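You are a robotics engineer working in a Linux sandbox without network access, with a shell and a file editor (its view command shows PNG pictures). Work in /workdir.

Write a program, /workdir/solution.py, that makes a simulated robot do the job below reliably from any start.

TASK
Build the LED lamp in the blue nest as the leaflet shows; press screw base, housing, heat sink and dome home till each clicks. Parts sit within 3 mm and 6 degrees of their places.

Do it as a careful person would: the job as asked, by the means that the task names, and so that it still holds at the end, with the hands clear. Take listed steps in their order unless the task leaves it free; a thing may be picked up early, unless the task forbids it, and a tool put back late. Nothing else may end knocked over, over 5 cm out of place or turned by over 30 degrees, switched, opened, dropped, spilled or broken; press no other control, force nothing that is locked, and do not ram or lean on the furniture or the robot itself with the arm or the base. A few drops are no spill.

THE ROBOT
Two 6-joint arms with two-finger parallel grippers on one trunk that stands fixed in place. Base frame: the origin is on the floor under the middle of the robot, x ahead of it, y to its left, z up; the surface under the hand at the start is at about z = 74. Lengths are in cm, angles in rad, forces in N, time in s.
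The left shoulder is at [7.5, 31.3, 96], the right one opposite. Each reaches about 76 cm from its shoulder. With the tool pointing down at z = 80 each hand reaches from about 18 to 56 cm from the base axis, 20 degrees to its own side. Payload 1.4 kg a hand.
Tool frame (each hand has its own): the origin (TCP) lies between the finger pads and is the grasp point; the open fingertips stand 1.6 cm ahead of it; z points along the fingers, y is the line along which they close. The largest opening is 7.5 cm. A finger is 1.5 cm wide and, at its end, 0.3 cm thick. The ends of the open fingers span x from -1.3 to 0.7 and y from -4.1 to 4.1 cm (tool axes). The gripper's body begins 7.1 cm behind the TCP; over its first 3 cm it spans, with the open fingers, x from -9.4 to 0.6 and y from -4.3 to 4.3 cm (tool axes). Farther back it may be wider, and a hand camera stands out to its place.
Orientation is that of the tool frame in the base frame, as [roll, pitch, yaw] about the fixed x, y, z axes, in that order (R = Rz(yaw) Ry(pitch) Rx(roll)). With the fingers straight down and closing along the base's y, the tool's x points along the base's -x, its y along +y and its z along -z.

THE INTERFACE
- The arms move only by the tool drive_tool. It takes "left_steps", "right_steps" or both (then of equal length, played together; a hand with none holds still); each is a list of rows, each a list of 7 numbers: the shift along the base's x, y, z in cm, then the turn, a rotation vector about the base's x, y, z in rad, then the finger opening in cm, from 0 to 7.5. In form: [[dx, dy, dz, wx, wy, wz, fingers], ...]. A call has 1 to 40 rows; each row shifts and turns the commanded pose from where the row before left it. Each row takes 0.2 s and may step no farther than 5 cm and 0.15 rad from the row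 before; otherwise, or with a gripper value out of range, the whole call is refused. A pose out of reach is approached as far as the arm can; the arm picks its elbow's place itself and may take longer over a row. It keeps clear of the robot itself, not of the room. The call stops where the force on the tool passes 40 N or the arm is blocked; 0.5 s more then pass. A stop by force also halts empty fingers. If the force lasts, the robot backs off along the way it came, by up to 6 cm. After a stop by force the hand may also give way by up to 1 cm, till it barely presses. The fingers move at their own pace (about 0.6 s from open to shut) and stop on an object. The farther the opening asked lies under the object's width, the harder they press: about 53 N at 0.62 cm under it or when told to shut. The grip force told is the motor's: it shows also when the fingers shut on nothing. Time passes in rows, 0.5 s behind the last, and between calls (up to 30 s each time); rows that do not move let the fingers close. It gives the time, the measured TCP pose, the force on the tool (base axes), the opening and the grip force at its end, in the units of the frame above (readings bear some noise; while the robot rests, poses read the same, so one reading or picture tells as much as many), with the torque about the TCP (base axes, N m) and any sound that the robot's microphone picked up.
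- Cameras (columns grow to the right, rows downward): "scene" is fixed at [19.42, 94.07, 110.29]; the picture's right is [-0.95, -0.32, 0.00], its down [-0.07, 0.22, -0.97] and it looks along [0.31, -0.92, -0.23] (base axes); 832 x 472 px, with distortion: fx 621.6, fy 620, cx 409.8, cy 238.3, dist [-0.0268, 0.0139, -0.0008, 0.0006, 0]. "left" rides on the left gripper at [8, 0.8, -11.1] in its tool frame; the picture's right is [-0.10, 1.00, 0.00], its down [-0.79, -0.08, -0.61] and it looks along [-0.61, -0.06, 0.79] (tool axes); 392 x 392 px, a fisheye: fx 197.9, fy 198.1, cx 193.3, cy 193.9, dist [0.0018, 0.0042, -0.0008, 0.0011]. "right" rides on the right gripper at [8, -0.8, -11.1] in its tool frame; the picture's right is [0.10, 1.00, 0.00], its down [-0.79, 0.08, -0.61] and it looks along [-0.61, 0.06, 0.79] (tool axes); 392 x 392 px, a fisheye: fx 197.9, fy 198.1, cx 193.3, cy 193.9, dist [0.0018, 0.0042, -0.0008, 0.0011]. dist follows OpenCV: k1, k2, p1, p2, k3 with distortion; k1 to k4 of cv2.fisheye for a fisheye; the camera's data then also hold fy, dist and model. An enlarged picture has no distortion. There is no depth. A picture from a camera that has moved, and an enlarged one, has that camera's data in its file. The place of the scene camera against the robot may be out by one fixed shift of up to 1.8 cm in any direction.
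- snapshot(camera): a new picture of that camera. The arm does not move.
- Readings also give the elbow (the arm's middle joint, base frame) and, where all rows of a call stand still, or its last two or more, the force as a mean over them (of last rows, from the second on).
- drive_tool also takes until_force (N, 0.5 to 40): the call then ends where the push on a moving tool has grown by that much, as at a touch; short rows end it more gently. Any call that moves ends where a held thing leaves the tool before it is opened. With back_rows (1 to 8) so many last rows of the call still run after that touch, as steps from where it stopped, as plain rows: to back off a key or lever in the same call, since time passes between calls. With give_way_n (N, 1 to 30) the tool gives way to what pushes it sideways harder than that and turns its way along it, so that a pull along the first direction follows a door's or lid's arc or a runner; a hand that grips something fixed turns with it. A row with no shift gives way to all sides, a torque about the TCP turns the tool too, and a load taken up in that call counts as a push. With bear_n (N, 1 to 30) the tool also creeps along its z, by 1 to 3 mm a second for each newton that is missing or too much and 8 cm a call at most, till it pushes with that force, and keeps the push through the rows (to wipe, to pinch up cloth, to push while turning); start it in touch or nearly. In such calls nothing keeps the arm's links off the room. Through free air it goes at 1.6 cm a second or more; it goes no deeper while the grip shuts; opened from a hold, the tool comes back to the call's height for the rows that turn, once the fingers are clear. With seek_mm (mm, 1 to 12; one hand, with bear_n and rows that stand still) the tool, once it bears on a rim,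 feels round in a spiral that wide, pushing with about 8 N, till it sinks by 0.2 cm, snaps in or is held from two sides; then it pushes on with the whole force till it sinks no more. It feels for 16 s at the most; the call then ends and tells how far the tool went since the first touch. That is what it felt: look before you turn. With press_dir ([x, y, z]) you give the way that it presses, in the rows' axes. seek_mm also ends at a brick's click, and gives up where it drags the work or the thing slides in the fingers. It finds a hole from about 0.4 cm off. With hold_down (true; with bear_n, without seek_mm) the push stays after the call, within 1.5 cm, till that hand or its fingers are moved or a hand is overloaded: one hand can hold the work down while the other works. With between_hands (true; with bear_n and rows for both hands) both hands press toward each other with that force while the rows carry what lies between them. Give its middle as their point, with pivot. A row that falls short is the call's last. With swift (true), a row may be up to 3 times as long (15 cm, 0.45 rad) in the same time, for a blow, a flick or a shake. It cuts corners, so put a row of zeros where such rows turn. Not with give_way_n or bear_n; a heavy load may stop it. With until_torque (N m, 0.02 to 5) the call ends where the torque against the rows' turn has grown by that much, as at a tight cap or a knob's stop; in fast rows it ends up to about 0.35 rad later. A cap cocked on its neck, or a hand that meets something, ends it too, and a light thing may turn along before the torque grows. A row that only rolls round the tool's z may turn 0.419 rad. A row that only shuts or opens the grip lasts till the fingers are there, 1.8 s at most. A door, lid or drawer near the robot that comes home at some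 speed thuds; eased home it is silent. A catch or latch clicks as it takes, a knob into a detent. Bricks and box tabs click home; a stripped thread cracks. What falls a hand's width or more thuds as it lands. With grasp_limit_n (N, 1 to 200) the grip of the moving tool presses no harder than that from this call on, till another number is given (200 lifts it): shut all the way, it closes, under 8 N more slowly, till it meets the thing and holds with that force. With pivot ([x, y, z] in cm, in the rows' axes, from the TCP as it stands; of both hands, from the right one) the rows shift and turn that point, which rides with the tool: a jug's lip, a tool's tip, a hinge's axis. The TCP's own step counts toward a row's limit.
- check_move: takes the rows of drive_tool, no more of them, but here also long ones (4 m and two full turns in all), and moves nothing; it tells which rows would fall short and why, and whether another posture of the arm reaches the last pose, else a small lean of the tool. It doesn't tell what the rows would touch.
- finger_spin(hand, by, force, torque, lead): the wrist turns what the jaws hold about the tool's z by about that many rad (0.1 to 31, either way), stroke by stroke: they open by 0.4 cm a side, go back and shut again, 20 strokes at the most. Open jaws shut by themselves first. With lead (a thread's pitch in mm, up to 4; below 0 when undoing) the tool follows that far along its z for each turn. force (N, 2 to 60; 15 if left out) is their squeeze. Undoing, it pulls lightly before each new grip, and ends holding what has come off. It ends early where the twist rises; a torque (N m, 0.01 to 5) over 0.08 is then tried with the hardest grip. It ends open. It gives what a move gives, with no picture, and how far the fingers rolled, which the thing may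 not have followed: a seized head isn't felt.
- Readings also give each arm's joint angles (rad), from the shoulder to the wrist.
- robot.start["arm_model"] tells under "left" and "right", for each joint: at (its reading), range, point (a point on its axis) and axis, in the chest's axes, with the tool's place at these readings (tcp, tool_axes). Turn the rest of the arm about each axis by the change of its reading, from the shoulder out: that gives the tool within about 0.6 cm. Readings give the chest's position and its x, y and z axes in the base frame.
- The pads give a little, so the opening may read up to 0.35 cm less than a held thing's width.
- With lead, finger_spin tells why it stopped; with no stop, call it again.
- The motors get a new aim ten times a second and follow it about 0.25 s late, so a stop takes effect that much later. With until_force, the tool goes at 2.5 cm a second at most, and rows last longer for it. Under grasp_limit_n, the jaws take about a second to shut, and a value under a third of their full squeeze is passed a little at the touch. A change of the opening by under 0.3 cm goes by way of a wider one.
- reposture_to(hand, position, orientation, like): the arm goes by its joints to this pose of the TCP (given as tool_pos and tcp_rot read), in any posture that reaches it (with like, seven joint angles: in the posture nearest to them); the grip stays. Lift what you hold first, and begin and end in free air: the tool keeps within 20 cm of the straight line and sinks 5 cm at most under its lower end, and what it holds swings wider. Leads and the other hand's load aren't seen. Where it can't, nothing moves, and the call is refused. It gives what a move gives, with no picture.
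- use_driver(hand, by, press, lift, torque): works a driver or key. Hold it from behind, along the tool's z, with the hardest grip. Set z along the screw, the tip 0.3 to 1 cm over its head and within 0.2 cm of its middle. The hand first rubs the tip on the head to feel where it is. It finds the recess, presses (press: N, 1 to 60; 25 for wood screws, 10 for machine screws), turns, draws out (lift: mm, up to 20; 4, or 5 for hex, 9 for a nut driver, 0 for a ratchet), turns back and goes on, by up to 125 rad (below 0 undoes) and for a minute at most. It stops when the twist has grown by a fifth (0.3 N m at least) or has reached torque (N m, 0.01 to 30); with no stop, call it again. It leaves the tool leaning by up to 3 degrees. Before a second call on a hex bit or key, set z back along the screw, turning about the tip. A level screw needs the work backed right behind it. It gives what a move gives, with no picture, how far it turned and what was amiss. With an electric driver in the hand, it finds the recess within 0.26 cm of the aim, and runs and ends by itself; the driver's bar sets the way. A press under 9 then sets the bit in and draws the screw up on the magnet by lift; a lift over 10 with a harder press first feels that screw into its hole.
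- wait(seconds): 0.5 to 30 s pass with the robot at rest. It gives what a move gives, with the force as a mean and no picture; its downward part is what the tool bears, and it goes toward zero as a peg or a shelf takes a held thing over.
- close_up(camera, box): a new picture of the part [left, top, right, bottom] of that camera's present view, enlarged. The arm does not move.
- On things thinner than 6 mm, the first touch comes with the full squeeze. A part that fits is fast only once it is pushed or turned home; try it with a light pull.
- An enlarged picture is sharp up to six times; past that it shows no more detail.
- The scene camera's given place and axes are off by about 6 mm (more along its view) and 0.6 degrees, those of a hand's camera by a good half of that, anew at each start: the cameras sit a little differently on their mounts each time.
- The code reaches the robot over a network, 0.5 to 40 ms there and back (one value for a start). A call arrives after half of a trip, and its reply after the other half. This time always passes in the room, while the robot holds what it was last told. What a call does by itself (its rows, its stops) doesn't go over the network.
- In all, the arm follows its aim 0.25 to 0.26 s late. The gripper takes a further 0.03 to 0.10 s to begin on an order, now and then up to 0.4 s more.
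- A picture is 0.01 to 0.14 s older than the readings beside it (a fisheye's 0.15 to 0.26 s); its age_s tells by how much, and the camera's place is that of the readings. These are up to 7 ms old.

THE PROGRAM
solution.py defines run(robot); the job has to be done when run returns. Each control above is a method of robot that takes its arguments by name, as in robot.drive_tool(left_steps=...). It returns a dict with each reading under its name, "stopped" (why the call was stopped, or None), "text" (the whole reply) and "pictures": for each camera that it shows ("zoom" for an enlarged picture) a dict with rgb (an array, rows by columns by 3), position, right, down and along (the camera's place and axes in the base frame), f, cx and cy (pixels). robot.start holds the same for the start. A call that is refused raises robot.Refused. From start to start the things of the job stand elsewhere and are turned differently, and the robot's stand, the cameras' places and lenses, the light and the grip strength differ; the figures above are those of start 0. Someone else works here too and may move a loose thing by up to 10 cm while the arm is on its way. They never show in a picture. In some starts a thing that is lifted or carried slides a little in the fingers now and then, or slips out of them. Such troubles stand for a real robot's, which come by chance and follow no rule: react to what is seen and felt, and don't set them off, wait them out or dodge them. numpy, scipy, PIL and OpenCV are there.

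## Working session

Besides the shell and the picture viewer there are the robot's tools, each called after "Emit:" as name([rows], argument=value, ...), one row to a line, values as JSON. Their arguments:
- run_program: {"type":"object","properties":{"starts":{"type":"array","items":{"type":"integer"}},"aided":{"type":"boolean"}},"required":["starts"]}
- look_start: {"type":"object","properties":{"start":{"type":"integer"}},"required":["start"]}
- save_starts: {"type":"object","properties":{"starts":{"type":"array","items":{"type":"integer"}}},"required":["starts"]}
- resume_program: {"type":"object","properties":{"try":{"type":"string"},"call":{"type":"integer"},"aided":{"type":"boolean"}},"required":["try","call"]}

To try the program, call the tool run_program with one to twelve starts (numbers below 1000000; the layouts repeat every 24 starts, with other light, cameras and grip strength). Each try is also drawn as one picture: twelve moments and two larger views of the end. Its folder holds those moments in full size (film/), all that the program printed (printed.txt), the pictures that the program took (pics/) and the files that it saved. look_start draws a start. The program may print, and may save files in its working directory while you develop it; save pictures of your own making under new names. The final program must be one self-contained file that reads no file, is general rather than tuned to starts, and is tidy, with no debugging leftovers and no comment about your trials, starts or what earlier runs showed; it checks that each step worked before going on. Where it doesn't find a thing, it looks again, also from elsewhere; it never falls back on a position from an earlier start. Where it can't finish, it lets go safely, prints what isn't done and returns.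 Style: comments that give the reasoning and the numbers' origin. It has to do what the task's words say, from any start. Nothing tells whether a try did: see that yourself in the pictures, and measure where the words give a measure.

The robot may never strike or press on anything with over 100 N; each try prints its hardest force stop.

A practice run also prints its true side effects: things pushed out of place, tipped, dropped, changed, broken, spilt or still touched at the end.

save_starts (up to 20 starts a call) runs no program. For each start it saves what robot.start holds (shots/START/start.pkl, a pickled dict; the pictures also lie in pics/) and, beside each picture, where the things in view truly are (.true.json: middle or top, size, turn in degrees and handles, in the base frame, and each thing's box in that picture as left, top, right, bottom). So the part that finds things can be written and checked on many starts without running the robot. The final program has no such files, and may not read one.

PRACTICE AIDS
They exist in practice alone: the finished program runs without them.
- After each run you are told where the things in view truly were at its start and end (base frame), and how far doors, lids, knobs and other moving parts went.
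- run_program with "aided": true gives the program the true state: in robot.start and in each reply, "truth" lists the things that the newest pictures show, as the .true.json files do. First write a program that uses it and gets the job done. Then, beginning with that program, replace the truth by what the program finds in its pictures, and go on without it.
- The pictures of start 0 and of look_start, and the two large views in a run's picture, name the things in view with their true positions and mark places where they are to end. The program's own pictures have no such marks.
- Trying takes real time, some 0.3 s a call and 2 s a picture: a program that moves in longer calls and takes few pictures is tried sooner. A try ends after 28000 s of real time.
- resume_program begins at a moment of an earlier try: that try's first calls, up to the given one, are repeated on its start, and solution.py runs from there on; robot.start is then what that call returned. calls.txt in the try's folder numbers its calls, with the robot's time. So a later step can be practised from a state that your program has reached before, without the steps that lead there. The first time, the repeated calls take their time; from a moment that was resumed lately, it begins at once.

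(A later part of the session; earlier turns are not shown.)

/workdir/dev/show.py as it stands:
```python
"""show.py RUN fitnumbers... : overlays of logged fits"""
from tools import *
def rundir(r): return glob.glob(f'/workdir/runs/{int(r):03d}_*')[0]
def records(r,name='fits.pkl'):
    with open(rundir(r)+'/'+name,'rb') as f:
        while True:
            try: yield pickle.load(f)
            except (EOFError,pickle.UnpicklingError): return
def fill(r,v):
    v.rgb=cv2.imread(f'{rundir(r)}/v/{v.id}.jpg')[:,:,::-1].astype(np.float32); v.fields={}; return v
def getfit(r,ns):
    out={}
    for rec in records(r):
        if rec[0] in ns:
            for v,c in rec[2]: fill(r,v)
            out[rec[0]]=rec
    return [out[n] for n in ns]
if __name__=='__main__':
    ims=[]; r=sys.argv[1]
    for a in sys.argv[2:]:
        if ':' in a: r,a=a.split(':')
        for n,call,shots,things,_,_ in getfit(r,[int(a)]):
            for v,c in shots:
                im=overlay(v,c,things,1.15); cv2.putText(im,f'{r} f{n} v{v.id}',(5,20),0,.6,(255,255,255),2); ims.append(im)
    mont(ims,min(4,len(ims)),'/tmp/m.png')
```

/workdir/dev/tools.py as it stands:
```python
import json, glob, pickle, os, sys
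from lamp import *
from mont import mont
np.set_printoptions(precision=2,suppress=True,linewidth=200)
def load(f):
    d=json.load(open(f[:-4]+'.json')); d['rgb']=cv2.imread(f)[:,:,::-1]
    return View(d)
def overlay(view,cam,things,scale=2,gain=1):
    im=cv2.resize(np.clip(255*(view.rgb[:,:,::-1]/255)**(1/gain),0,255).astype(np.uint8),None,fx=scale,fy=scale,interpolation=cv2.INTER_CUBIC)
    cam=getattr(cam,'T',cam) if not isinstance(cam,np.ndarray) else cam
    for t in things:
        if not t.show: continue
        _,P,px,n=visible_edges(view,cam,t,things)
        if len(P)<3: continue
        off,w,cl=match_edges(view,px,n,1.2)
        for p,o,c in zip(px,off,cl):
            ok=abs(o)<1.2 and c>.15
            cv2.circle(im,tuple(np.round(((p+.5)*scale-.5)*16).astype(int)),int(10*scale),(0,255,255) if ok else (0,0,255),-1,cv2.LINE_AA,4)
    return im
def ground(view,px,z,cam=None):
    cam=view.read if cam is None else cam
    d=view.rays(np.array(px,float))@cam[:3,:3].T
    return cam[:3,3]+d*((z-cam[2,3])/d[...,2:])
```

```bash
cd /workdir; sed -n 20,251p runs/007_start3/log.txt | grep -v "sight_nest" | cut -c1-215 | sed -n 1,125p
```

```text
[29 22s] sight scrba:0.95/74.1 True [41.56  8.88 74.08] lean[-0.14  0.23] yaw0.0 tool [41.09  9.06 77.47] TRUE [42.0, 8.7] z74.0 tilt0 yaw168.0 f74
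[31 23s] sight scrba:0.96/74.1 True [41.57  8.92 74.09] lean[-0.24  0.19] yaw0.0 tool [41.07  9.21 77.30] TRUE [42.0, 8.7] z74.0 tilt0 yaw168.0 f75
[33 24s] sight scrba:0.97/74.1 True [41.56  8.83 74.13] lean[-0.32  0.12] yaw-0.0 tool [41.09  9.14 77.35] TRUE [42.0, 8.7] z74.0 tilt0 yaw168.0 f76
[35 25s] sight scrba:0.97/74.1 True [41.61  8.99 74.09] lean[-0.25  0.25] yaw0.0 tool [41.16  9.22 77.32] TRUE [42.0, 8.7] z74.0 tilt0 yaw168.0 f77
[37 26s] sight scrba:0.97/74.1 True [41.55  8.87 74.10] lean[-0.33  0.17] yaw0.0 tool [41.24  9.02 77.58] TRUE [42.0, 8.7] z74.0 tilt0 yaw168.0 f78
[39 27s] sight scrba:0.97/74.0 True [41.52  8.86 74.02] lean[-0.36  0.05] yaw-0.0 tool [41.33  8.96 77.50] TRUE [42.0, 8.7] z74.0 tilt0 yaw168.0 f79
[41 28s] sight scrba:0.97/74.1 True [41.62  8.99 74.14] lean[-0.24  0.22] yaw0.0 tool [41.27  9.18 77.49] TRUE [42.0, 8.7] z74.0 tilt0 yaw168.0 f80
[44 33s] PICKED screw base 2.41 37.6
[52 43s] meas [-0.01 -0.84] h3.15 rot [0.3, 0.8, 0.0] lead [-0.14 -0.19 -0.52] F [-0.0, -0.0, 1.0] held [ 1.00 -0.12  3.20] o2.41 f83 0.83 0.95 TRUE [45.4, -5.6] z79.0 tilt1 yaw155.0
[56 44s] meas [-0.07 -0.05] h2.37 rot [0.2, 0.7, 0.0] lead [-0.09  0.04 -0.24] F [-3.0, -1.0, -3.0] held [ 1.01 -0.12  3.21] o2.41 f85 0.83 0.95 TRUE [45.9, -5.0] z78.2 tilt1 yaw155.0
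[59 46s] meas [0.10 0.13] h1.41 rot [0.1, 0.2, 0.0] lead [-0.09  0.08 -0.21] F [-7.0, -0.0, 1.0] held [ 1.01 -0.12  3.21] o2.41 f86 0.97 0.96 TRUE [46.1, -5.0] z77.3 tilt0 yaw155.0
[62 48s] meas [-0.03  0.13] h1.11 rot [0.1, 0.0, 0.0] lead [-0.11 -0.23 -0.17] F [0.0, -0.0, 1.0] held [ 1.02 -0.12  3.18] o2.41 f87 0.88 0.94 TRUE [46.0, -4.9] z77.0 tilt1 yaw155.0
[65 49s] meas [-0.06  0.11] h0.94 rot [-0.0, 0.3, -0.0] lead [ 0.06 -0.27 -0.03] F [-2.0, -0.0, -0.0] held [ 1.01 -0.12  3.22] o2.41 f88 0.89 0.95 TRUE [46.0, -4.9] z76.8 tilt1 yaw155.0
[68 50s] meas [-0.06  0.04] h0.94 rot [-0.0, 0.2, -0.0] lead [ 0.09 -0.29 -0.06] F [-2.0, 0.0, 0.0] held [ 1.01 -0.12  3.22] o2.41 f89 0.87 0.95 TRUE [46.0, -4.9] z76.8 tilt1 yaw155.0
[71 51s] meas [0.14 0.01] h1.00 rot [0.1, 0.1, 0.0] lead [-0.02 -0.34 -0.13] F [-2.0, 1.0, 0.0] held [ 1.01 -0.11  3.19] o2.41 f90 0.83 0.96 TRUE [46.1, -5.1] z76.9 tilt0 yaw155.0
[74 52s] meas [ 0.11 -0.00] h0.92 rot [0.1, -0.0, 0.0] lead [-0.13 -0.35 -0.13] F [4.0, 0.0, -1.0] held [ 1.01 -0.11  3.19] o2.41 f91 0.82 0.95 TRUE [46.1, -5.1] z76.8 tilt0 yaw155.0
[77 53s] meas [-0.18 -0.00] h0.59 rot [-0.2, 0.3, -0.0] lead [ 0.03 -0.18  0.20] F [1.0, -0.0, -0.0] held [ 1.01 -0.11  3.19] o2.41 f92 0.94 0.94 TRUE [45.9, -4.9] z76.5 tilt1 yaw155.0
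[80 55s] meas [ 0.08 -0.01] h0.21 rot [0.1, 0.0, 0.0] lead [-0.01 -0.21 -0.51] F [-1.0, -0.0, 1.0] held [ 1.01 -0.12  3.22] o2.41 f93 0.85 0.93 TRUE [46.0, -5.1] z76.1 tilt0 yaw155.0
[81 57s] REPLY drive_tool None ['heard: snap'] ['heard']
[83 57s] meas [0.03 0.00] h0.11 rot [0.3, -0.3, -0.0] lead [-0.12 -0.23 -0.65] F [1.0, 1.0, 3.0] held [ 0.99 -0.12  3.21] o2.41 f94 0.83 0.93 TRUE [46.0, -5.0] z76.0 tilt0 yaw155.0
[86 58s] meas [0.02 0.01] h0.12 rot [0.3, -0.2, -0.0] lead [-0.15 -0.20 -0.79] F [-3.0, 1.0, 5.0] held [ 1.00 -0.12  3.20] o2.41 f95 0.89 0.93 TRUE [46.0, -5.0] z76.0 tilt0 yaw155.0
[89 59s] meas [0.02 0.00] h0.12 rot [0.5, -0.3, -0.0] lead [-0.14 -0.10 -0.97] F [1.0, 1.0, 6.0] held [ 1.00 -0.12  3.19] o2.41 f96 0.91 0.93 TRUE [46.0, -5.0] z76.0 tilt0 yaw155.0
[92 60s] meas [0.02 0.00] h0.11 rot [0.3, -0.3, -0.0] lead [-0.14 -0.10 -1.26] F [1.0, 2.0, 7.0] held [ 1.00 -0.13  3.22] o2.41 f97 0.88 0.93 TRUE [46.0, -5.0] z76.0 tilt0 yaw154.0
[95 62s] meas [0.02 0.00] h0.11 rot [0.3, -0.3, -0.0] lead [-0.14 -0.13 -1.56] F [-1.0, 0.0, 6.0] held [ 1.00 -0.12  3.20] o2.41 f98 0.83 0.94 TRUE [46.0, -5.0] z76.0 tilt0 yaw154.0
[98 63s] meas [0.02 0.00] h0.11 rot [0.3, -0.3, -0.0] lead [-0.14 -0.11 -1.84] F [-2.0, 1.0, 8.0] held [ 1.01 -0.13  3.22] o2.41 f99 0.88 0.93 TRUE [46.0, -5.0] z76.0 tilt0 yaw154.0
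[101 64s] meas [0.02 0.01] h0.11 rot [0.2, -0.3, -0.0] lead [-0.15 -0.10 -2.12] F [-3.0, 1.0, 8.0] held [ 1.02 -0.13  3.20] o2.41 f100 0.89 0.93 TRUE [46.0, -5.0] z76.0 tilt0 yaw154.0
[104 66s] meas [0.02 0.00] h0.11 rot [0.2, -0.3, -0.0] lead [-0.16 -0.10 -2.41] F [-3.0, 0.0, 10.0] held [ 1.02 -0.13  3.19] o2.41 f101 0.84 0.94 TRUE [46.0, -5.0] z76.0 tilt0 yaw154.0
[107 67s] meas [0.02 0.00] h0.11 rot [0.2, -0.3, -0.0] lead [-0.17 -0.14 -2.70] F [-3.0, -0.0, 10.0] held [ 1.04 -0.12  3.17] o2.41 f102 0.82 0.94 TRUE [46.0, -5.0] z76.0 tilt0 yaw154.0
[110 68s] meas [0.02 0.01] h0.11 rot [0.3, -0.3, -0.0] lead [-0.19 -0.24 -2.99] F [-0.0, -1.0, 12.0] held [ 1.05 -0.12  3.17] o2.41 f103 0.82 0.93 TRUE [46.0, -5.0] z76.0 tilt0 yaw154.0
[113 70s] meas [ 0.02 -0.00] h0.11 rot [0.2, -0.3, -0.0] lead [-0.20 -0.08 -3.26] F [-4.0, 0.0, 12.0] held [ 1.06 -0.13  3.17] o2.41 f104 0.92 0.93 TRUE [46.0, -5.0] z76.0 tilt0 yaw154.0
[116 71s] meas [0.02 0.00] h0.11 rot [0.2, -0.3, -0.0] lead [-0.21 -0.11 -3.56] F [-2.0, 0.0, 13.0] held [ 1.07 -0.13  3.16] o2.41 f105 0.83 0.93 TRUE [46.0, -5.0] z76.0 tilt0 yaw154.0
[119 72s] meas [0.02 0.00] h0.11 rot [0.1, -0.3, -0.0] lead [-0.21 -0.09 -3.85] F [-7.0, -0.0, 15.0] held [ 1.07 -0.13  3.18] o2.41 f106 0.89 0.94 TRUE [46.0, -5.0] z76.0 tilt0 yaw154.0
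[119 72s] RELEASE screw base
[126 81s] meas [ 0.02 -0.00] h0.11 rot [0.3, -0.4, -0.0] lead [ 0.12 -0.03  0.47] F [1.0, -0.0, -2.0] held [1.79 0.01 5.17] o7.49 f108 0.91 0.90 TRUE [46.0, -5.0] z76.0 tilt0 yaw154.0
[126 81s] INSPECT screw base None off[0.02 0.02 0.11] rot[ 0.27 -0.45 -0.00] [0.02 0.02 2.01] lean[-0.45 -0.27] yaw80.5 TRUE [46.0, -5.0] z76.0 tilt0 yaw154.0
[127 84s] PLAN lamp housing right yaw 17 tilt 27 endyaw 33
[132 95s] sight lamho:0.89/74.1 True [ 44.13 -18.31  74.06] lean[-0.34 -0.09] yaw-0.0 tool [ 43.48 -18.34  82.97] TRUE [45.4, -18.2] z74.0 tilt0 yaw97.0 f109
[135 98s] sight lamho:0.85/74.1 True [ 44.11 -18.42  74.08] lean[-0.39 -0.22] yaw-0.0 tool [ 43.79 -18.44  80.67] TRUE [45.4, -18.2] z74.0 tilt0 yaw97.0 f110
[137 100s] sight lamho:0.90/74.0 True [ 44.16 -18.35  74.05] lean[-0.43 -0.27] yaw-0.0 tool [ 43.61 -18.44  78.94] TRUE [45.4, -18.2] z74.0 tilt0 yaw97.0 f111
[139 101s] sight lamho:0.89/74.0 True [ 44.08 -18.31  74.01] lean[-0.35 -0.40] yaw-0.0 tool [ 43.78 -18.45  78.55] TRUE [45.4, -18.2] z74.0 tilt0 yaw97.0 f112
[141 102s] sight lamho:0.88/74.1 True [ 44.13 -18.14  74.11] lean[-0.37 -0.23] yaw-0.0 tool [ 43.68 -18.30  78.39] TRUE [45.4, -18.2] z74.0 tilt0 yaw97.0 f113
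[143 103s] sight lamho:0.90/74.1 True [ 44.15 -18.37  74.12] lean[-0.48 -0.29] yaw-0.0 tool [ 43.48 -18.59  78.33] TRUE [45.4, -18.2] z74.0 tilt0 yaw97.0 f114
[145 104s] sight lamho:0.90/74.0 True [ 44.13 -18.33  74.01] lean[-0.40 -0.32] yaw-0.0 tool [ 43.58 -18.50  78.40] TRUE [45.4, -18.2] z74.0 tilt0 yaw97.0 f115
[147 105s] sight lamho:0.89/74.1 True [ 44.12 -18.28  74.08] lean[-0.41 -0.31] yaw-0.0 tool [ 43.81 -18.39  78.57] TRUE [45.4, -18.2] z74.0 tilt0 yaw97.0 f116
[149 106s] sight lamho:0.89/74.1 True [ 44.10 -18.28  74.06] lean[-0.39 -0.26] yaw-0.0 tool [ 43.83 -18.34  78.55] TRUE [45.4, -18.2] z74.0 tilt0 yaw97.0 f117
[151 107s] sight lamho:0.92/74.1 True [ 44.15 -18.32  74.10] lean[-0.44 -0.24] yaw-0.0 tool [ 43.81 -18.41  78.44] TRUE [45.4, -18.2] z74.0 tilt0 yaw97.0 f118
[153 108s] sight lamho:0.90/74.1 True [ 44.17 -18.39  74.08] lean[-0.40 -0.29] yaw-0.0 tool [ 43.39 -18.60  78.38] TRUE [45.4, -18.2] z74.0 tilt0 yaw97.0 f119
[155 109s] sight lamho:0.87/74.0 True [ 44.13 -18.32  74.02] lean[-0.40 -0.29] yaw-0.0 tool [ 43.82 -18.41  78.70] TRUE [45.4, -18.2] z74.0 tilt0 yaw97.0 f120
[157 110s] sight lamho:0.89/74.0 True [ 44.11 -18.28  74.01] lean[-0.49 -0.25] yaw-0.0 tool [ 44.04 -18.34  78.73] TRUE [45.4, -18.2] z74.0 tilt0 yaw97.0 f121
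[160 115s] PICKED lamp housing 5.15 36.9
[168 125s] meas [ 0.16 -0.38] h2.39 rot [-0.5, 0.6, -0.0] lead [ 0.14  0.07 -0.26] F [0.0, -0.0, 1.0] held [2.10 0.04 4.22] o5.15 f124 0.74 0.89 0.86 TRUE [46.3, -5.2] z80.2 tilt0 yaw111.0
[172 127s] meas [-0.10  0.14] h1.88 rot [-0.3, 0.1, -0.0] lead [ 0.08  0.06 -0.29] F [1.0, -0.0, -0.0] held [2.10 0.04 4.21] o5.15 f126 0.79 0.91 0.86 TRUE [45.8, -4.9] z79.6 tilt0 yaw111.0
[175 128s] meas [0.18 0.11] h1.45 rot [0.1, 0.0, 0.0] lead [-0.03 -0.12 -0.48] F [-0.0, -1.0, 0.0] held [2.11 0.04 4.19] o5.15 f127 0.78 0.91 0.89 TRUE [46.0, -4.9] z79.1 tilt0 yaw112.0
[178 130s] meas [0.01 0.04] h1.15 rot [0.0, 0.0, -0.0] lead [-0.04 -0.11 -0.42] F [-0.0, 1.0, 0.0] held [2.11 0.04 4.20] o5.15 f128 0.81 0.92 0.88 TRUE [46.0, -5.0] z78.9 tilt1 yaw112.0
[181 131s] meas [-0.05  0.04] h1.03 rot [0.1, -0.0, -0.0] lead [ 0.06 -0.13 -0.47] F [1.0, -0.0, 0.0] held [2.11 0.04 4.18] o5.15 f129 0.78 0.92 0.89 TRUE [45.9, -5.0] z78.8 tilt1 yaw112.0
[184 132s] meas [-0.09  0.03] h0.95 rot [-0.1, -0.2, 0.0] lead [ 0.21 -0.14 -0.38] F [-1.0, 0.0, 1.0] held [2.11 0.05 4.18] o5.15 f130 0.82 0.91 0.88 TRUE [45.9, -5.0] z78.7 tilt1 yaw112.0
[187 133s] meas [0.04 0.00] h0.82 rot [-0.0, -0.3, 0.0] lead [ 0.14 -0.15 -0.20] F [-3.0, -1.0, -1.0] held [2.11 0.04 4.18] o5.15 f131 0.81 0.91 0.88 TRUE [46.0, -5.0] z78.6 tilt1 yaw112.0
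[190 135s] meas [ 0.10 -0.01] h0.62 rot [0.1, -0.3, 0.0] lead [-0.03 -0.11 -0.51] F [0.0, 0.0, 1.0] held [2.10 0.05 4.19] o5.15 f132 0.83 0.92 0.89 TRUE [46.1, -5.0] z78.4 tilt1 yaw112.0
[193 136s] meas [-0.06 -0.00] h0.45 rot [-0.0, -0.4, 0.0] lead [-0.01 -0.17 -0.31] F [6.0, -0.0, -0.0] held [2.11 0.04 4.19] o5.15 f133 0.83 0.94 0.78 TRUE [46.0, -5.0] z78.2 tilt1 yaw112.0
[196 138s] meas [ 0.05 -0.02] h0.12 rot [0.3, -0.0, -0.0] lead [ 0.06 -0.05 -0.63] F [-2.0, 0.0, 3.0] held [2.10 0.04 4.19] o5.15 f134 0.82 0.91 0.95 TRUE [46.0, -5.0] z77.9 tilt1 yaw112.0
[199 139s] meas [ 0.06 -0.01] h0.09 rot [0.5, -0.2, -0.0] lead [-0.11 -0.08 -0.81] F [2.0, -1.0, 3.0] held [2.11 0.04 4.19] o5.15 f135 0.82 0.92 0.93 TRUE [46.0, -5.0] z77.9 tilt1 yaw112.0
[200 140s] REPLY drive_tool None ['heard: snap, pop'] ['heard']
[202 140s] meas [0.02 0.00] h0.07 rot [0.6, -0.1, -0.0] lead [-0.16 -0.09 -0.88] F [1.0, 0.0, 2.0] held [2.11 0.04 4.18] o5.15 f136 0.80 0.89 0.80 TRUE [46.0, -5.0] z77.8 tilt1 yaw112.0
[205 141s] meas [0.01 0.00] h-0.03 rot [0.8, -0.0, -0.0] lead [-0.15 -0.04 -1.07] F [0.0, -0.0, 5.0] held [2.10 0.03 4.21] o5.15 f137 0.82 0.92 0.89 TRUE [46.0, -5.0] z77.7 tilt1 yaw112.0
[208 143s] meas [0.01 0.00] h-0.05 rot [0.9, 0.1, -0.0] lead [-0.16 -0.02 -1.33] F [0.0, 1.0, 8.0] held [2.11 0.03 4.21] o5.15 f138 0.81 0.93 0.93 TRUE [46.0, -5.0] z77.7 tilt1 yaw112.0
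[211 144s] meas [0.01 0.01] h-0.05 rot [0.9, 0.1, -0.0] lead [-0.16 -0.07 -1.62] F [1.0, -0.0, 7.0] held [2.11 0.04 4.21] o5.15 f139 0.81 0.92 0.92 TRUE [46.0, -5.0] z77.7 tilt1 yaw112.0
[214 146s] meas [0.00 0.01] h-0.05 rot [0.8, 0.1, -0.0] lead [-0.18 -0.08 -1.91] F [-2.0, 0.0, 7.0] held [2.12 0.04 4.20] o5.15 f140 0.81 0.91 0.92 TRUE [46.0, -5.0] z77.7 tilt1 yaw112.0
[217 147s] meas [0.00 0.01] h-0.05 rot [0.5, 0.0, -0.0] lead [-0.22 -0.01 -2.18] F [-1.0, 0.0, 11.0] held [2.15 0.04 4.18] o5.15 f141 0.84 0.93 0.88 TRUE [46.1, -4.9] z77.7 tilt1 yaw111.0
[220 148s] meas [0.00 0.01] h-0.05 rot [-0.0, -0.2, 0.0] lead [-0.25 -0.05 -2.50] F [3.0, 0.0, 8.0] held [2.21 0.05 4.15] o5.15 f142 0.83 0.93 0.92 TRUE [46.1, -4.9] z77.7 tilt1 yaw111.0
[223 150s] meas [0.02 0.01] h-0.05 rot [-1.8, -1.1, 0.0] lead [-0.42 -0.09 -2.73] F [-2.0, 0.0, 12.0] held [2.35 0.07 4.03] o5.15 f143 0.82 0.92 0.81 TRUE [46.2, -4.9] z77.6 tilt3 yaw111.0
[226 151s] meas [0.02 0.00] h-0.04 rot [-2.5, -1.7, 0.0] lead [-0.49 -0.03 -2.97] F [-4.0, 1.0, 12.0] held [2.43 0.07 3.95] o5.15 f144 0.80 0.93 0.72 TRUE [46.2, -4.8] z77.5 tilt4 yaw111.0
[229 153s] meas [0.02 0.00] h-0.04 rot [-2.8, -1.9, 0.0] lead [-0.52 -0.06 -3.25] F [-5.0, 1.0, 13.0] held [2.45 0.08 3.93] o5.15 f145 0.87 0.92 0.72 TRUE [46.2, -4.8] z77.5 tilt4 yaw111.0
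[232 154s] meas [0.02 0.01] h-0.03 rot [-3.3, -2.2, 0.0] lead [-0.57 -0.08 -3.54] F [-6.0, 1.0, 15.0] held [2.49 0.08 3.89] o5.15 f146 0.82 0.93 0.79 TRUE [46.3, -4.8] z77.5 tilt5 yaw111.0
[232 154s] RELEASE lamp housing
[239 162s] meas [-0.12  0.02] h0.11 rot [0.9, 1.1, 0.0] lead [ 0.02 -0.01  0.38] F [0.0, 0.0, -1.0] held [3.12 0.20 6.56] o7.42 f148 0.82 0.90 0.50 TRUE [46.0, -5.0] z77.9 tilt0 yaw114.0
[239 162s] INSPECT lamp housing None off[ 0.05 -0.10  0.11] rot[0.89 1.09 0.01] [-0.03  0.00  3.94] lean[0.45 0.11] yaw107.3 TRUE [46.0, -5.0] z77.9 tilt0 yaw114.0
[240 166s] PLAN driver sleeve right yaw 58 tilt 27 endyaw 32
[244 172s] sight drisl:0.88/73.8 True [ 28.86 -26.32  73.79] lean[-0.73 -0.25] yaw0.0 tool [ 27.40 -27.12  85.26] TRUE [29.4, -26.7] z74.0 tilt0 yaw151.0 f149
[245 172s] sight drisl:0.98/73.9 True [ 28.86 -26.35  73.87] lean[-1.00 -0.36] yaw-0.0 tool [ 27.40 -27.12  85.26] TRUE [29.4, -26.7] z74.0 tilt0 yaw151.0 f150
[245 172s] ribs v146 yaw -32 ev 0.42 rival 0.05 elev 45 TRUE [29.4, -26.7] z74.0 tilt0 yaw151.0
[245 172s] PLAN driver sleeve right yaw 59 tilt 27 endyaw -1
[248 174s] sight drisl:0.88/73.8 True [ 28.78 -26.41  73.83] lean[-1.03 -0.40] yaw-32.0 tool [ 28.57 -26.82  82.91] TRUE [29.4, -26.7] z74.0 tilt0 yaw151.0 f151
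[251 178s] sight drisl:0.83/73.9 True [ 28.68 -26.47  73.87] lean[-1.01 -0.40] yaw-32.0 tool [ 28.44 -26.83  80.25] TRUE [29.4, -26.7] z74.0 tilt0 yaw151.0 f152
[253 179s] sight drisl:0.75/73.9 True [ 28.73 -26.37  73.88] lean[-1.03 -0.26] yaw-32.0 tool [ 28.62 -26.79  79.00] TRUE [29.4, -26.7] z74.0 tilt0 yaw151.0 f153
[255 180s] sight drisl:0.75/73.8 True [ 28.76 -26.37  73.80] lean[-0.95 -0.29] yaw-32.0 tool [ 28.65 -26.65  78.51] TRUE [29.4, -26.7] z74.0 tilt0 yaw151.0 f154
[257 181s] sight drisl:0.72/73.9 True [ 28.82 -26.50  73.86] lean[-1.02 -0.35] yaw-32.0 tool [ 28.34 -26.94  78.72] TRUE [29.4, -26.7] z74.0 tilt0 yaw151.0 f155
[259 182s] sight drisl:0.77/73.8 True [ 28.76 -26.40  73.81] lean[-0.96 -0.35] yaw-32.0 tool [ 28.60 -26.85  78.78] TRUE [29.4, -26.7] z74.0 tilt0 yaw151.0 f156
[262 188s] PICKED driver sleeve 1.98 20.9
[270 198s] meas [-0.24  0.03] h5.34 rot [1.6, 0.9, 0.4] lead [ 0.01 -0.09 -0.23] F [-3.0, 1.0, -1.0] held [1.95 0.06 4.40] o1.98 f159 0.73 0.90 0.40 0.82 TRUE [45.7, -5.2] z84.2 tilt2 yaw91.0
[274 200s] meas [0.10 0.05] h4.86 rot [0.8, 0.4, 0.3] lead [-0.01 -0.12 -0.24] F [-4.0, -1.0, -1.0] held [1.94 0.06 4.39] o1.98 f161 0.75 0.90 0.65 0.78 TRUE [46.0, -4.9] z83.7 tilt1 yaw91.0
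[277 203s] meas [ 0.10 -0.00] h2.96 rot [-0.1, -0.1, -0.2] lead [-0.16 -0.06 -0.58] F [-1.0, -0.0, 1.0] held [1.95 0.06 4.37] o1.98 f162 0.76 0.86 0.65 0.81 TRUE [46.1, -4.9] z81.8 tilt1 yaw91.0
[280 205s] meas [-0.05 -0.04] h1.85 rot [-0.0, 0.1, -0.1] lead [-0.11 -0.06 -0.52] F [2.0, 1.0, 1.0] held [1.94 0.07 4.38] o1.98 f163 0.72 0.83 0.62 0.79 TRUE [46.0, -5.1] z80.7 tilt1 yaw90.0
[283 207s] meas [0.05 0.03] h1.50 rot [-0.1, 0.2, -0.2] lead [-0.05  0.13 -0.54] F [-5.0, 1.0, 1.0] held [1.96 0.06 4.39] o1.98 f164 0.61 0.85 0.59 0.78 TRUE [46.0, -4.9] z80.4 tilt1 yaw90.0
[286 208s] meas [-0.07  0.03] h1.23 rot [-0.3, 0.0, -0.3] lead [-0.08 -0.10 -0.40] F [1.0, 0.0, 1.0] held [1.95 0.06 4.41] o1.98 f165 0.62 0.83 0.61 0.77 TRUE [45.9, -5.0] z80.1 tilt1 yaw90.0
[289 210s] meas [-0.08  0.03] h1.21 rot [-0.4, -0.1, -0.4] lead [ 0.06 -0.09 -0.33] F [-1.0, 1.0, -0.0] held [1.96 0.06 4.39] o1.98 f166 0.62 0.84 0.61 0.78 TRUE [45.9, -5.0] z80.1 tilt1 yaw90.0
[292 211s] meas [0.07 0.02] h1.12 rot [-0.3, -0.0, -0.4] lead [ 0.01 -0.10 -0.24] F [-2.0, -0.0, 0.0] held [1.95 0.06 4.42] o1.98 f167 0.62 0.81 0.58 0.75 TRUE [46.0, -4.9] z80.0 tilt1 yaw90.0
[295 212s] meas [0.06 0.02] h1.11 rot [-0.4, 0.1, -0.3] lead [-0.14 -0.07 -0.26] F [0.0, 1.0, -2.0] held [1.95 0.06 4.42] o1.98 f168 0.61 0.80 0.64 0.75 TRUE [46.0, -4.9] z80.0 tilt1 yaw90.0
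[298 213s] meas [0.06 0.02] h1.11 rot [-0.3, 0.2, -0.4] lead [-0.20 -0.01 -0.26] F [0.0, 0.0, -0.0] held [1.95 0.06 4.42] o1.98 f169 0.62 0.81 0.66 0.75 TRUE [46.0, -5.0] z80.0 tilt1 yaw90.0
[301 215s] meas [-0.09  0.03] h0.87 rot [-1.9, -0.6, -0.4] lead [-0.04 -0.06 -0.05] F [-0.0, -0.0, -0.0] held [1.99 0.07 4.37] o1.98 f170 0.56 0.70 0.51 0.46 TRUE [45.8, -5.1] z79.8 tilt1 yaw90.0
[304 217s] meas [-0.02 -0.04] h-0.07 rot [-0.5, -0.1, -0.3] lead [-0.22 -0.02 -0.11] F [3.0, 0.0, 1.0] held [1.97 0.05 4.44] o1.98 f171 0.58 0.68 0.38 0.60 TRUE [45.9, -5.1] z78.8 tilt0 yaw90.0
[304 217s] RELEASE driver sleeve
[310 222s] meas [ 0.05 -0.04] h0.01 rot [0.9, 0.5, -0.3] lead [-0.05  0.18 -0.02] F [7.0, 1.0, -1.0] held [3.07 0.33 7.24] o7.46 f173 0.68 0.81 0.51 0.72 TRUE [45.9, -5.1] z78.8 tilt0 yaw90.0
[310 222s] INSPECT driver sleeve None off[0.01 0.07 0.01] rot[ 0.93  0.50 -0.28] [0.02 0.01 4.93] lean[ 0.61 -1.14] yaw-0.3 TRUE [45.9, -5.1] z78.8 tilt0 yaw90.0
[312 228s] PLAN driver board left yaw 56 tilt 33 endyaw -93
[315 237s] sight dribo:0.71/75.0 True [52.22 11.88 74.98] lean[ 0.89 -0.84] yaw-126.2 tool [52.24 12.10 85.34] TRUE [53.2, 12.6] z74.8 tilt0 yaw-123.0 f174
[318 241s] sight dribo:0.75/75.0 True [52.27 11.84 75.04] lean[ 1.14 -1.07] yaw-125.1 tool [51.62 11.41 82.55] TRUE [53.2, 12.6] z74.8 tilt0 yaw-123.0 f175
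[320 242s] sight dribo:0.79/75.0 True [52.33 12.08 74.97] lean[ 1.03 -1.14] yaw-124.7 tool [52.04 11.44 81.83] TRUE [53.2, 12.6] z74.8 tilt0 yaw-123.0 f176
[322 243s] sight dribo:0.74/75.0 True [52.24 11.87 75.02] lean[ 1.04 -1.16] yaw-124.6 tool [51.93 11.48 81.22] TRUE [53.2, 12.6] z74.8 tilt0 yaw-123.0 f177
[324 244s] sight dribo:0.78/74.9 True [52.12 11.87 74.95] lean[ 0.99 -1.27] yaw-124.9 tool [51.88 11.42 81.59] TRUE [53.2, 12.6] z74.8 tilt0 yaw-123.0 f178
[326 245s] sight dribo:0.76/75.1 True [52.26 11.81 75.06] lean[ 1.03 -1.19] yaw-124.6 tool [51.81 11.50 80.89] TRUE [53.2, 12.6] z74.8 tilt0 yaw-123.0 f179
[328 246s] sight dribo:0.73/75.0 True [52.18 11.75 74.97] lean[ 0.87 -1.23] yaw-125.0 tool [51.86 11.35 81.33] TRUE [53.2, 12.6] z74.8 tilt0 yaw-123.0 f180
[331 251s] PICKED driver board 0.03 50.3
[339 265s] meas [ 0.05 -0.25] h6.00 rot [-2.4, 0.1, -0.4] lead [-0.08 -0.37 -0.13] F [-4.0, -1.0, -0.0] held [ 3.10 -0.20  5.67] o0.03 f183 0.87 0.50 0.00 0.95 0.70 TRUE [45.9, -5.4] z84.8 tilt1 yaw91.0
[343 266s] meas [-0.39 -0.22] h4.73 rot [-1.8, 0.6, -1.0] lead [0.16 0.07 0.50] F [-6.0, -1.0, -2.0] held [ 3.12 -0.20  5.66] o0.03 f185 0.82 0.60 0.00 0.94 0.67 TRUE [45.5, -5.0] z83.6 tilt1 yaw90.0
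[346 268s] meas [ 0.09 -0.01] h4.83 rot [0.2, -0.2, -0.3] lead [0.11 0.04 0.26] F [10.0, 2.0, 2.0] held [ 3.12 -0.21  5.66] o0.03 f186 0.85 0.60 0.00 0.93 0.73 TRUE [46.0, -5.1] z83.7 tilt1 yaw91.0
[349 270s] meas [-0.08 -0.04] h4.15 rot [0.0, -0.0, -0.4] lead [0.07 0.07 0.44] F [3.0, 0.0, 2.0] held [ 3.14 -0.21  5.61] o0.03 f187 0.84 0.50 0.00 0.93 0.70 TRUE [45.8, -5.0] z83.0 tilt1 yaw91.0
[352 272s] meas [0.15 0.00] h3.76 rot [1.2, -0.9, 0.4] lead [-0.02 -0.04 -0.27] F [0.0, -0.0, 1.0] held [ 3.14 -0.20  5.64] o0.03 f188 0.82 0.50 0.00 0.91 0.46 TRUE [46.1, -5.2] z82.7 tilt2 yaw91.0
[355 274s] meas [ 0.06 -0.05] h3.18 rot [0.6, -0.2, -0.2] lead [-0.02 -0.04 -0.34] F [5.0, 1.0, 1.0] held [ 3.14 -0.20  5.61] o0.03 f189 0.85 0.30 0.00 0.90 0.67 TRUE [46.0, -5.2] z82.1 tilt1 yaw91.0
[358 275s] meas [ 0.04 -0.04] h2.48 rot [0.1, 0.2, -0.2] lead [-0.07  0.05 -0.21] F [-2.0, -1.0, 0.0] held [ 3.16 -0.20  5.59] o0.03 f190 0.84 0.50 0.00 0.90 0.65 TRUE [46.0, -5.2] z81.4 tilt1 yaw91.0
[361 277s] meas [-0.08 -0.04] h1.70 rot [-0.2, 0.5, -0.2] lead [ 0.01  0.08 -0.07] F [-8.0, -2.0, -1.0] held [ 3.16 -0.21  5.60] o0.03 f191 0.80 0.86 0.00 0.90 0.62 TRUE [45.9, -5.1] z80.6 tilt1 yaw91.0
[364 279s] meas [ 0.03 -0.01] h1.11 rot [0.4, 0.6, -0.1] lead [ 0.01  0.01 -0.25] F [-1.0, 0.0, 1.0] held [ 3.16 -0.20  5.57] o0.03 f192 0.78 0.79 0.35 0.90 0.73 TRUE [46.1, -5.2] z79.9 tilt1 yaw91.0
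[367 281s] meas [0.05 0.08] h0.48 rot [1.1, 1.3, 0.7] lead [-0.13 -0.06 -0.25] F [-0.0, -0.0, 1.0] held [ 3.20 -0.17  5.55] o0.03 f193 0.56 0.67 0.60 0.85 0.73 TRUE [46.1, -5.1] z79.3 tilt1 yaw91.0
[370 282s] meas [-0.01  0.10] h-0.02 rot [-0.3, 0.4, -0.4] lead [-0.12 -0.16 -0.31] F [-0.0, -1.0, 0.0] held [ 3.23 -0.19  5.57] o0.03 f194 0.76 0.72 0.68 0.87 0.75 TRUE [46.1, -5.0] z78.9 tilt1 yaw90.0
[370 282s] RELEASE driver board
[377 289s] meas [0.03 0.09] h-0.03 rot [0.4, 0.3, 0.5] lead [-0.05  0.07  0.43] F [1.0, 0.0, -0.0] held [ 4.64 -0.20  7.80] o7.49 f196 0.82 0.66 0.56 0.88 0.80 TRUE [46.1, -5.0] z78.8 tilt0 yaw90.0
```

```bash
cd /workdir; sed -n 20,251p runs/007_start3/log.txt | grep -v "sight_nest" | cut -c1-215 | sed -n '126,$p' | awk 'NR<=50 || NR>=60'; ls runs/007_start3
```

```text
[377 289s] INSPECT driver board None off[-0.05  0.08 -0.03] rot[0.39 0.32 0.48] [-0.04  0.06  4.83] lean[0.57 0.02] yaw-179.8 TRUE [46.1, -5.0] z78.8 tilt0 yaw90.0
[379 295s] PLAN heat sink right yaw 28 tilt 27 endyaw 33
[383 305s] sight heasi:0.00/74.8 False [ 35.20 -14.29  74.35] lean[-0.01  0.26] yaw0.0 tool [ 34.95 -14.21  80.93] TRUE [35.0, -9.9] z74.0 tilt0 yaw83.0 f197
[388 314s] find_nest left True [ 0.14  0.00 -0.09] [-1.93 -1.43 -0.07] [45.07 -5.18 74.00] lean[0.00 0.00] yaw-92.0 f198 0.79
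[389 314s] identify [ 51.50 -23.00] 1.00 diffuser dome [ 52.11 -23.55  74.08] TRUE [53.7, -23.1] z74.0 tilt0 yaw177.0 f201 heasi:0.00/74.2 diobo:0.00/75.9 difdo:1.00/74.1
[390 314s] identify [33.50 -9.00] 0.91 heat sink [33.77 -9.40 74.44] TRUE [35.0, -9.9] z74.0 tilt0 yaw83.0 f204 heasi:0.91/74.4 diobo:0.00/75.9 difdo:0.00/74.7
[391 314s] identify [ 68.50 -26.25] 0.22 diffuser dome [ 69.43 -26.34  74.27]  f207 heasi:0.00/74.1 diobo:0.00/75.8 difdo:0.22/74.3
[392 314s] identify [54.75 17.25] 0.86 diode board [55.66 16.67 75.99] TRUE [56.0, 17.0] z75.8 tilt0 yaw-123.0 f210 heasi:0.00/74.2 diobo:0.86/76.0 difdo:0.25/74.0
[393 314s] holder parho:0.77/74.4 [52.49 12.35 74.35] lean[0.00 0.00] yaw-124.0 TRUE [53.2, 12.6] z74.0 tilt0 yaw-123.0 f211
[394 314s] identify [48.50  8.00] 0.00 heat sink [49.33  7.65 74.18]  f214 heasi:0.00/74.2 diobo:0.00/75.1 difdo:0.00/73.4
[395 314s] identify [ 49.00 -10.25] 0.00 heat sink [ 48.75 -11.32  73.77]  f217 heasi:0.00/73.8 diobo:0.00/75.8 difdo:0.00/74.0
[396 314s] identify [43.25 -1.50] 0.00 heat sink [44.80 -4.82 74.40]  f220 heasi:0.00/74.4 diobo:0.00/76.0 difdo:0.00/74.0
[397 314s] identify [ 70.25 -38.50] 0.00 heat sink [ 74.03 -39.65  73.96]  f223 heasi:0.00/74.0 diobo:0.00/75.9 difdo:0.00/74.1
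[398 314s] identify [63.75 11.50] 0.19 diffuser dome [68.31  9.54 73.80]  f226 heasi:0.00/74.0 diobo:0.00/75.7 difdo:0.19/73.8
[398 314s] PLAN heat sink right yaw 37 tilt 27 endyaw 33
[402 326s] sight heasi:0.88/74.2 True [33.93 -9.51 74.24] lean[-0.68 -0.12] yaw-0.0 tool [33.49 -9.29 80.98] TRUE [35.0, -9.9] z74.0 tilt0 yaw83.0 f227
[405 329s] sight heasi:0.90/74.2 True [34.00 -9.62 74.19] lean[-0.98 -0.30] yaw-0.0 tool [33.46 -9.79 78.71] TRUE [35.0, -9.9] z74.0 tilt0 yaw83.0 f228
[407 330s] sight heasi:0.90/74.2 True [33.90 -9.52 74.23] lean[-0.97 -0.35] yaw-0.0 tool [33.54 -9.95 77.01] TRUE [35.0, -9.9] z74.0 tilt0 yaw83.0 f229
[409 331s] sight heasi:0.93/74.3 True [33.84 -9.36 74.26] lean[-1.06 -0.31] yaw-0.0 tool [33.62 -9.69 76.44] TRUE [35.0, -9.9] z74.0 tilt0 yaw83.0 f230
[411 332s] sight heasi:0.90/74.2 True [33.94 -9.49 74.23] lean[-1.04 -0.23] yaw-0.0 tool [33.35 -9.92 76.52] TRUE [35.0, -9.9] z74.0 tilt0 yaw83.0 f231
[413 333s] sight heasi:0.90/74.3 True [33.98 -9.64 74.30] lean[-1.01 -0.40] yaw-0.0 tool [33.70 -9.79 76.46] TRUE [35.0, -9.9] z74.0 tilt0 yaw83.0 f232
[415 334s] sight heasi:0.90/74.2 True [33.96 -9.53 74.23] lean[-1.00 -0.37] yaw-0.0 tool [33.71 -9.86 76.47] TRUE [35.0, -9.9] z74.0 tilt0 yaw83.0 f233
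[417 336s] sight heasi:0.90/74.2 True [33.84 -9.37 74.22] lean[-1.11 -0.35] yaw-0.0 tool [33.43 -9.77 76.38] TRUE [35.0, -9.9] z74.0 tilt0 yaw83.0 f234
[419 337s] sight heasi:0.91/74.3 True [33.92 -9.49 74.26] lean[-0.97 -0.39] yaw-0.0 tool [33.44 -9.81 76.43] TRUE [35.0, -9.9] z74.0 tilt0 yaw83.0 f235
[421 338s] sight heasi:0.91/74.2 True [33.96 -9.54 74.24] lean[-0.98 -0.33] yaw-0.0 tool [33.72 -9.67 76.58] TRUE [35.0, -9.9] z74.0 tilt0 yaw83.0 f236
[423 339s] sight heasi:0.92/74.2 True [34.02 -9.61 74.21] lean[-0.98 -0.33] yaw-0.0 tool [33.88 -9.67 76.35] TRUE [35.0, -9.9] z74.0 tilt0 yaw83.0 f237
[425 340s] sight heasi:0.90/74.3 True [33.89 -9.47 74.30] lean[-1.04 -0.36] yaw-0.0 tool [33.30 -9.80 76.46] TRUE [35.0, -9.9] z74.0 tilt0 yaw83.0 f238
[427 341s] sight heasi:0.89/74.2 True [33.95 -9.50 74.24] lean[-1.15 -0.34] yaw-0.0 tool [33.50 -9.76 76.49] TRUE [35.0, -9.9] z74.0 tilt0 yaw83.0 f239
[430 346s] PICKED heat sink 5.15 37.7
[438 356s] meas [-0.42 -0.16] h4.50 rot [-1.4, 0.0, 0.0] lead [ 0.11 -0.09 -0.17] F [-2.0, 0.0, -0.0] held [ 0.50 -0.01  2.35] o5.15 f242 0.77 0.30 0.00 0.94 0.75 0.78 TRUE [45.8, -5.3] z85.9 tilt1 yaw79.0
[442 358s] meas [ 0.18 -0.09] h4.17 rot [-0.4, 0.3, -0.0] lead [-0.06  0.01 -0.40] F [0.0, -0.0, 2.0] held [0.50 0.00 2.33] o5.15 f244 0.78 0.00 0.00 0.92 0.72 0.80 TRUE [46.2, -5.0] z85.6 tilt0 yaw79.0
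[445 360s] meas [0.09 0.12] h2.66 rot [-0.4, 0.2, -0.0] lead [-0.16 -0.07 -0.38] F [1.0, -1.0, 1.0] held [ 0.51 -0.00  2.31] o5.15 f245 0.79 0.00 0.00 0.90 0.56 0.40 TRUE [46.0, -4.8] z84.1 tilt1 yaw79.0
[448 362s] meas [-0.21  0.12] h1.90 rot [-0.5, -0.1, 0.0] lead [ 0.05 -0.18 -0.19] F [1.0, -0.0, 0.0] held [ 0.51 -0.00  2.30] o5.15 f246 0.76 0.00 0.00 0.90 0.47 0.10 TRUE [45.8, -5.0] z83.4 tilt1 yaw79.0
[451 363s] meas [-0.02  0.03] h1.81 rot [-0.6, -0.0, 0.0] lead [ 0.07 -0.21 -0.06] F [-10.0, 1.0, -1.0] held [ 0.51 -0.00  2.31] o5.15 f247 0.76 0.00 0.00 0.91 0.44 0.00 TRUE [46.0, -5.0] z83.3 tilt1 yaw79.0
[454 365s] meas [ 0.05 -0.06] h1.44 rot [-0.5, -0.2, 0.0] lead [-0.04 -0.23 -0.29] F [5.0, 0.0, 0.0] held [ 0.53 -0.00  2.29] o5.15 f248 0.77 0.15 0.00 0.91 0.44 0.60 TRUE [46.1, -5.0] z82.9 tilt1 yaw79.0
[457 367s] meas [0.04 0.02] h0.80 rot [-0.5, -0.0, 0.0] lead [-0.10 -0.10 -0.34] F [0.0, -0.0, 1.0] held [ 0.52 -0.00  2.29] o5.15 f249 0.80 0.70 0.40 0.85 0.35 0.69 TRUE [46.0, -5.0] z82.3 tilt1 yaw79.0
[460 368s] meas [-0.00  0.03] h0.19 rot [-0.4, -0.1, 0.0] lead [-0.12 -0.13 -0.31] F [0.0, -0.0, 1.0] held [ 0.52 -0.00  2.29] o5.15 f250 0.89 0.64 0.65 0.87 0.31 0.73 TRUE [46.0, -5.0] z81.7 tilt0 yaw79.0
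[463 370s] meas [0.02 0.04] h0.10 rot [0.3, 0.5, 0.0] lead [-0.16 -0.26 -0.50] F [2.0, 0.0, 3.0] held [ 0.52 -0.00  2.30] o5.15 f251 0.88 0.68 0.70 0.89 0.39 0.82 TRUE [46.1, -4.9] z81.6 tilt0 yaw79.0
[466 371s] meas [0.04 0.03] h0.11 rot [0.4, 0.5, 0.0] lead [-0.16 -0.30 -0.64] F [-1.0, 1.0, 2.0] held [ 0.52 -0.00  2.29] o5.15 f252 0.88 0.71 0.70 0.89 0.39 0.78 TRUE [46.1, -4.9] z81.6 tilt0 yaw79.0
[469 372s] meas [0.04 0.02] h0.11 rot [0.5, 0.5, 0.0] lead [-0.22 -0.31 -0.76] F [-2.0, 0.0, 2.0] held [ 0.52 -0.00  2.30] o5.15 f253 0.89 0.77 0.75 0.86 0.48 0.78 TRUE [46.1, -4.9] z81.6 tilt0 yaw79.0
[470 374s] REPLY drive_tool None ['heard: snap'] ['heard']
[472 374s] meas [-0.01 -0.00] h0.00 rot [0.2, 0.1, 0.0] lead [-0.16 -0.24 -0.93] F [-1.0, 0.0, 2.0] held [ 0.51 -0.01  2.32] o5.15 f254 0.89 0.57 0.50 0.90 0.59 0.75 TRUE [46.1, -5.0] z81.5 tilt0 yaw79.0
[475 376s] meas [-0.00 -0.00] h0.00 rot [0.1, 0.1, 0.0] lead [-0.17 -0.25 -1.20] F [-1.0, -0.0, 5.0] held [ 0.51 -0.01  2.32] o5.15 f255 0.93 0.60 0.56 0.90 0.51 0.79 TRUE [46.1, -5.0] z81.5 tilt0 yaw79.0
[478 377s] meas [-0.00 -0.00] h0.00 rot [0.0, 0.2, 0.0] lead [-0.17 -0.24 -1.48] F [-1.0, 1.0, 6.0] held [ 0.51 -0.01  2.32] o5.15 f256 0.93 0.62 0.52 0.89 0.54 0.82 TRUE [46.1, -5.0] z81.5 tilt0 yaw79.0
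[481 379s] meas [-0.00  0.00] h0.00 rot [-0.0, 0.1, -0.0] lead [-0.16 -0.24 -1.77] F [-1.0, -0.0, 8.0] held [ 0.51 -0.01  2.32] o5.15 f257 0.94 0.61 0.59 0.90 0.43 0.77 TRUE [46.1, -5.0] z81.5 tilt0 yaw79.0
[484 381s] meas [-0.00  0.00] h-0.00 rot [-0.0, 0.1, -0.0] lead [-0.17 -0.29 -2.06] F [0.0, 1.0, 10.0] held [ 0.51 -0.01  2.32] o5.15 f258 0.95 0.64 0.52 0.90 0.49 0.80 TRUE [46.1, -5.0] z81.5 tilt0 yaw79.0
[487 382s] meas [-0.00 -0.00] h-0.00 rot [-0.0, 0.0, -0.0] lead [-0.19 -0.24 -2.35] F [2.0, 0.0, 12.0] held [ 0.52 -0.01  2.31] o5.15 f259 0.94 0.62 0.63 0.89 0.46 0.73 TRUE [46.1, -5.0] z81.5 tilt0 yaw79.0
[490 384s] meas [-0.01 -0.00] h0.00 rot [-0.1, -0.0, 0.0] lead [-0.21 -0.24 -2.62] F [-4.0, 1.0, 12.0] held [ 0.53 -0.01  2.31] o5.15 f260 0.94 0.59 0.60 0.90 0.38 0.67 TRUE [46.1, -4.9] z81.4 tilt1 yaw79.0
[493 386s] meas [-0.01 -0.00] h0.00 rot [-0.1, -0.0, 0.0] lead [-0.27 -0.26 -2.89] F [-2.0, 0.0, 12.0] held [ 0.54 -0.01  2.30] o5.15 f261 0.93 0.54 0.62 0.87 0.30 0.53 TRUE [46.2, -4.9] z81.4 tilt1 yaw79.0
[496 387s] meas [ 0.00 -0.00] h-0.01 rot [-0.3, -0.1, 0.0] lead [-0.39 -0.28 -3.15] F [-4.0, 0.0, 13.0] held [ 0.57 -0.00  2.27] o5.15 f262 0.93 0.65 0.66 0.90 0.21 0.43 TRUE [46.3, -4.8] z81.3 tilt3 yaw79.0
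[521 420s] sight diobo:0.87/76.3 True [55.16 16.09 76.28] lean[1.61 0.16] yaw55.3 tool [54.58 15.80 78.14] TRUE [56.0, 17.0] z75.8 tilt0 yaw-123.0 f270
[523 422s] sight diobo:0.92/76.2 True [55.08 16.19 76.17] lean[1.58 0.16] yaw55.2 tool [55.10 15.75 78.57] TRUE [56.0, 17.0] z75.8 tilt0 yaw-123.0 f271
[525 422s] sight diobo:0.88/76.1 True [55.11 16.07 76.12] lean[1.70 0.14] yaw54.9 tool [54.68 15.81 77.93] TRUE [56.0, 17.0] z75.8 tilt0 yaw-123.0 f272
[527 424s] sight diobo:0.95/76.2 True [55.05 16.08 76.19] lean[1.61 0.10] yaw54.8 tool [54.98 15.66 78.63] TRUE [56.0, 17.0] z75.8 tilt0 yaw-123.0 f273
[529 425s] sight diobo:0.86/76.2 True [55.14 16.08 76.20] lean[1.64 0.10] yaw55.0 tool [54.70 15.89 77.90] TRUE [56.0, 17.0] z75.8 tilt0 yaw-123.0 f274
[531 426s] sight diobo:0.89/76.2 True [55.11 16.16 76.21] lean[1.60 0.09] yaw54.7 tool [54.83 15.89 78.21] TRUE [56.0, 17.0] z75.8 tilt0 yaw-123.0 f275
[533 427s] sight diobo:0.91/76.2 True [55.10 16.16 76.16] lean[1.56 0.15] yaw54.8 tool [54.73 15.83 77.99] TRUE [56.0, 17.0] z75.8 tilt0 yaw-123.0 f276
[535 428s] sight diobo:0.92/76.1 True [55.09 16.15 76.09] lean[1.62 0.14] yaw54.8 tool [54.89 15.74 78.20] TRUE [56.0, 17.0] z75.8 tilt0 yaw-123.0 f277
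[537 432s] TROUBLE the diode board is not in the fingers
[537 432s] Traceback (most recent call last):
  File "/workdir/dev/debug.py", line 80, in run
    if mode=='full': lamp.run(Proxy(robot))
                     ~~~~~~~~^^^^^^^^^^^^^^
  File "/workdir/dev/lamp.py", line 1291, in run
    Job(robot).build()
    ~~~~~~~~~~~~~~~~^^
  File "/workdir/dev/lamp.py", line 1278, in build
    arm, held, end = self.pick(part)
                     ~~~~~~~~~^^^^^^
  File "/workdir/dev/debug.py", line 35, in g
    r=f(*a,**k)
  File "/workdir/dev/lamp.py", line 1151, in pick
    self.check_grip(arm, part)
    ~~~~~~~~~~~~~~~^^^^^^^^^^^
  File "/workdir/dev/lamp.py", line 1159, in check_grip
    raise Trouble(f"the {part.name} is not in the fingers")
lamp.Trouble: the diode board is not in the fingers

calls.txt
film
film.png
fits.pkl
log.txt
pics
printed.txt
ribs.pkl
solution.py
state.pkl
v
```

```bash
cd /workdir; tail -8 runs/007_start3/calls.txt | cut -c1-400; sed -n 20,251p runs/007_start3/log.txt | grep -v "sight_nest" | cut -c1-215 | sed -n '176,185p'; cd dev; OMP_NUM_THREADS=1 python3 show.py 7 266 270 271 277; ls ../runs/007_start3/film
```

```text
530 425.7 s drive_tool
531 425.9 s close_up
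532 426.7 s drive_tool
533 427.0 s close_up
534 427.8 s drive_tool
535 428.0 s close_up
536 430.6 s drive_tool
537 431.8 s drive_tool
[499 389s] meas [ 0.04 -0.00] h-0.01 rot [-1.0, -0.5, 0.0] lead [-0.56 -0.23 -3.42] F [-3.0, 0.0, 13.0] held [0.60 0.00 2.25] o5.15 f263 0.91 0.66 0.72 0.55 0.05 0.35 TRUE [46.5, -4.7] z81.2 tilt5 yaw79.0
[499 389s] RELEASE heat sink
[506 397s] meas [-0.41 -0.15] h0.10 rot [3.4, 1.7, 0.1] lead [-0.05 -0.02  0.19] F [-1.0, -0.0, -0.0] held [1.90 0.04 4.98] o7.42 f265 0.83 0.47 0.44 0.14 0.35 0.54 TRUE [46.0, -5.0] z81.6 tilt0 yaw78.0
[506 397s] INSPECT heat sink None off[ 0.35 -0.26  0.10] rot[3.37 1.68 0.05] [0.02 0.03 7.69] lean[ 0.00 -0.08] yaw87.5 TRUE [46.0, -5.0] z81.6 tilt0 yaw78.0
[507 401s] PLAN diode board left yaw 56 tilt 27 endyaw -92
[512 412s] sight diobo:0.90/76.2 True [55.11 16.15 76.17] lean[ 0.78 -0.03] yaw54.7 tool [55.59 16.29 81.31] TRUE [56.0, 17.0] z75.8 tilt0 yaw-123.0 f266
[515 417s] sight diobo:0.92/76.2 True [55.14 16.01 76.19] lean[1.39 0.11] yaw55.0 tool [54.57 15.96 78.79] TRUE [56.0, 17.0] z75.8 tilt0 yaw-123.0 f267
[517 418s] sight diobo:0.93/76.1 True [55.07 16.18 76.12] lean[1.61 0.01] yaw54.9 tool [54.96 15.64 79.78] TRUE [56.0, 17.0] z75.8 tilt0 yaw-123.0 f268
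[519 419s] sight diobo:0.94/76.1 True [55.19 16.43 76.14] lean[1.74 0.10] yaw55.1 tool [55.29 15.72 78.96] TRUE [56.0, 17.0] z75.8 tilt0 yaw-123.0 f269
[521 420s] sight diobo:0.87/76.3 True [55.16 16.09 76.28] lean[1.61 0.16] yaw55.3 tool [54.58 15.80 78.14] TRUE [56.0, 17.0] z75.8 tilt0 yaw-123.0 f270
00_0s.png
01_25s.png
02_48s.png
03_70s.png
04_94s.png
05_120s.png
06_141s.png
07_180s.png
08_222s.png
09_279s.png
10_349s.png
11_432s.png
```

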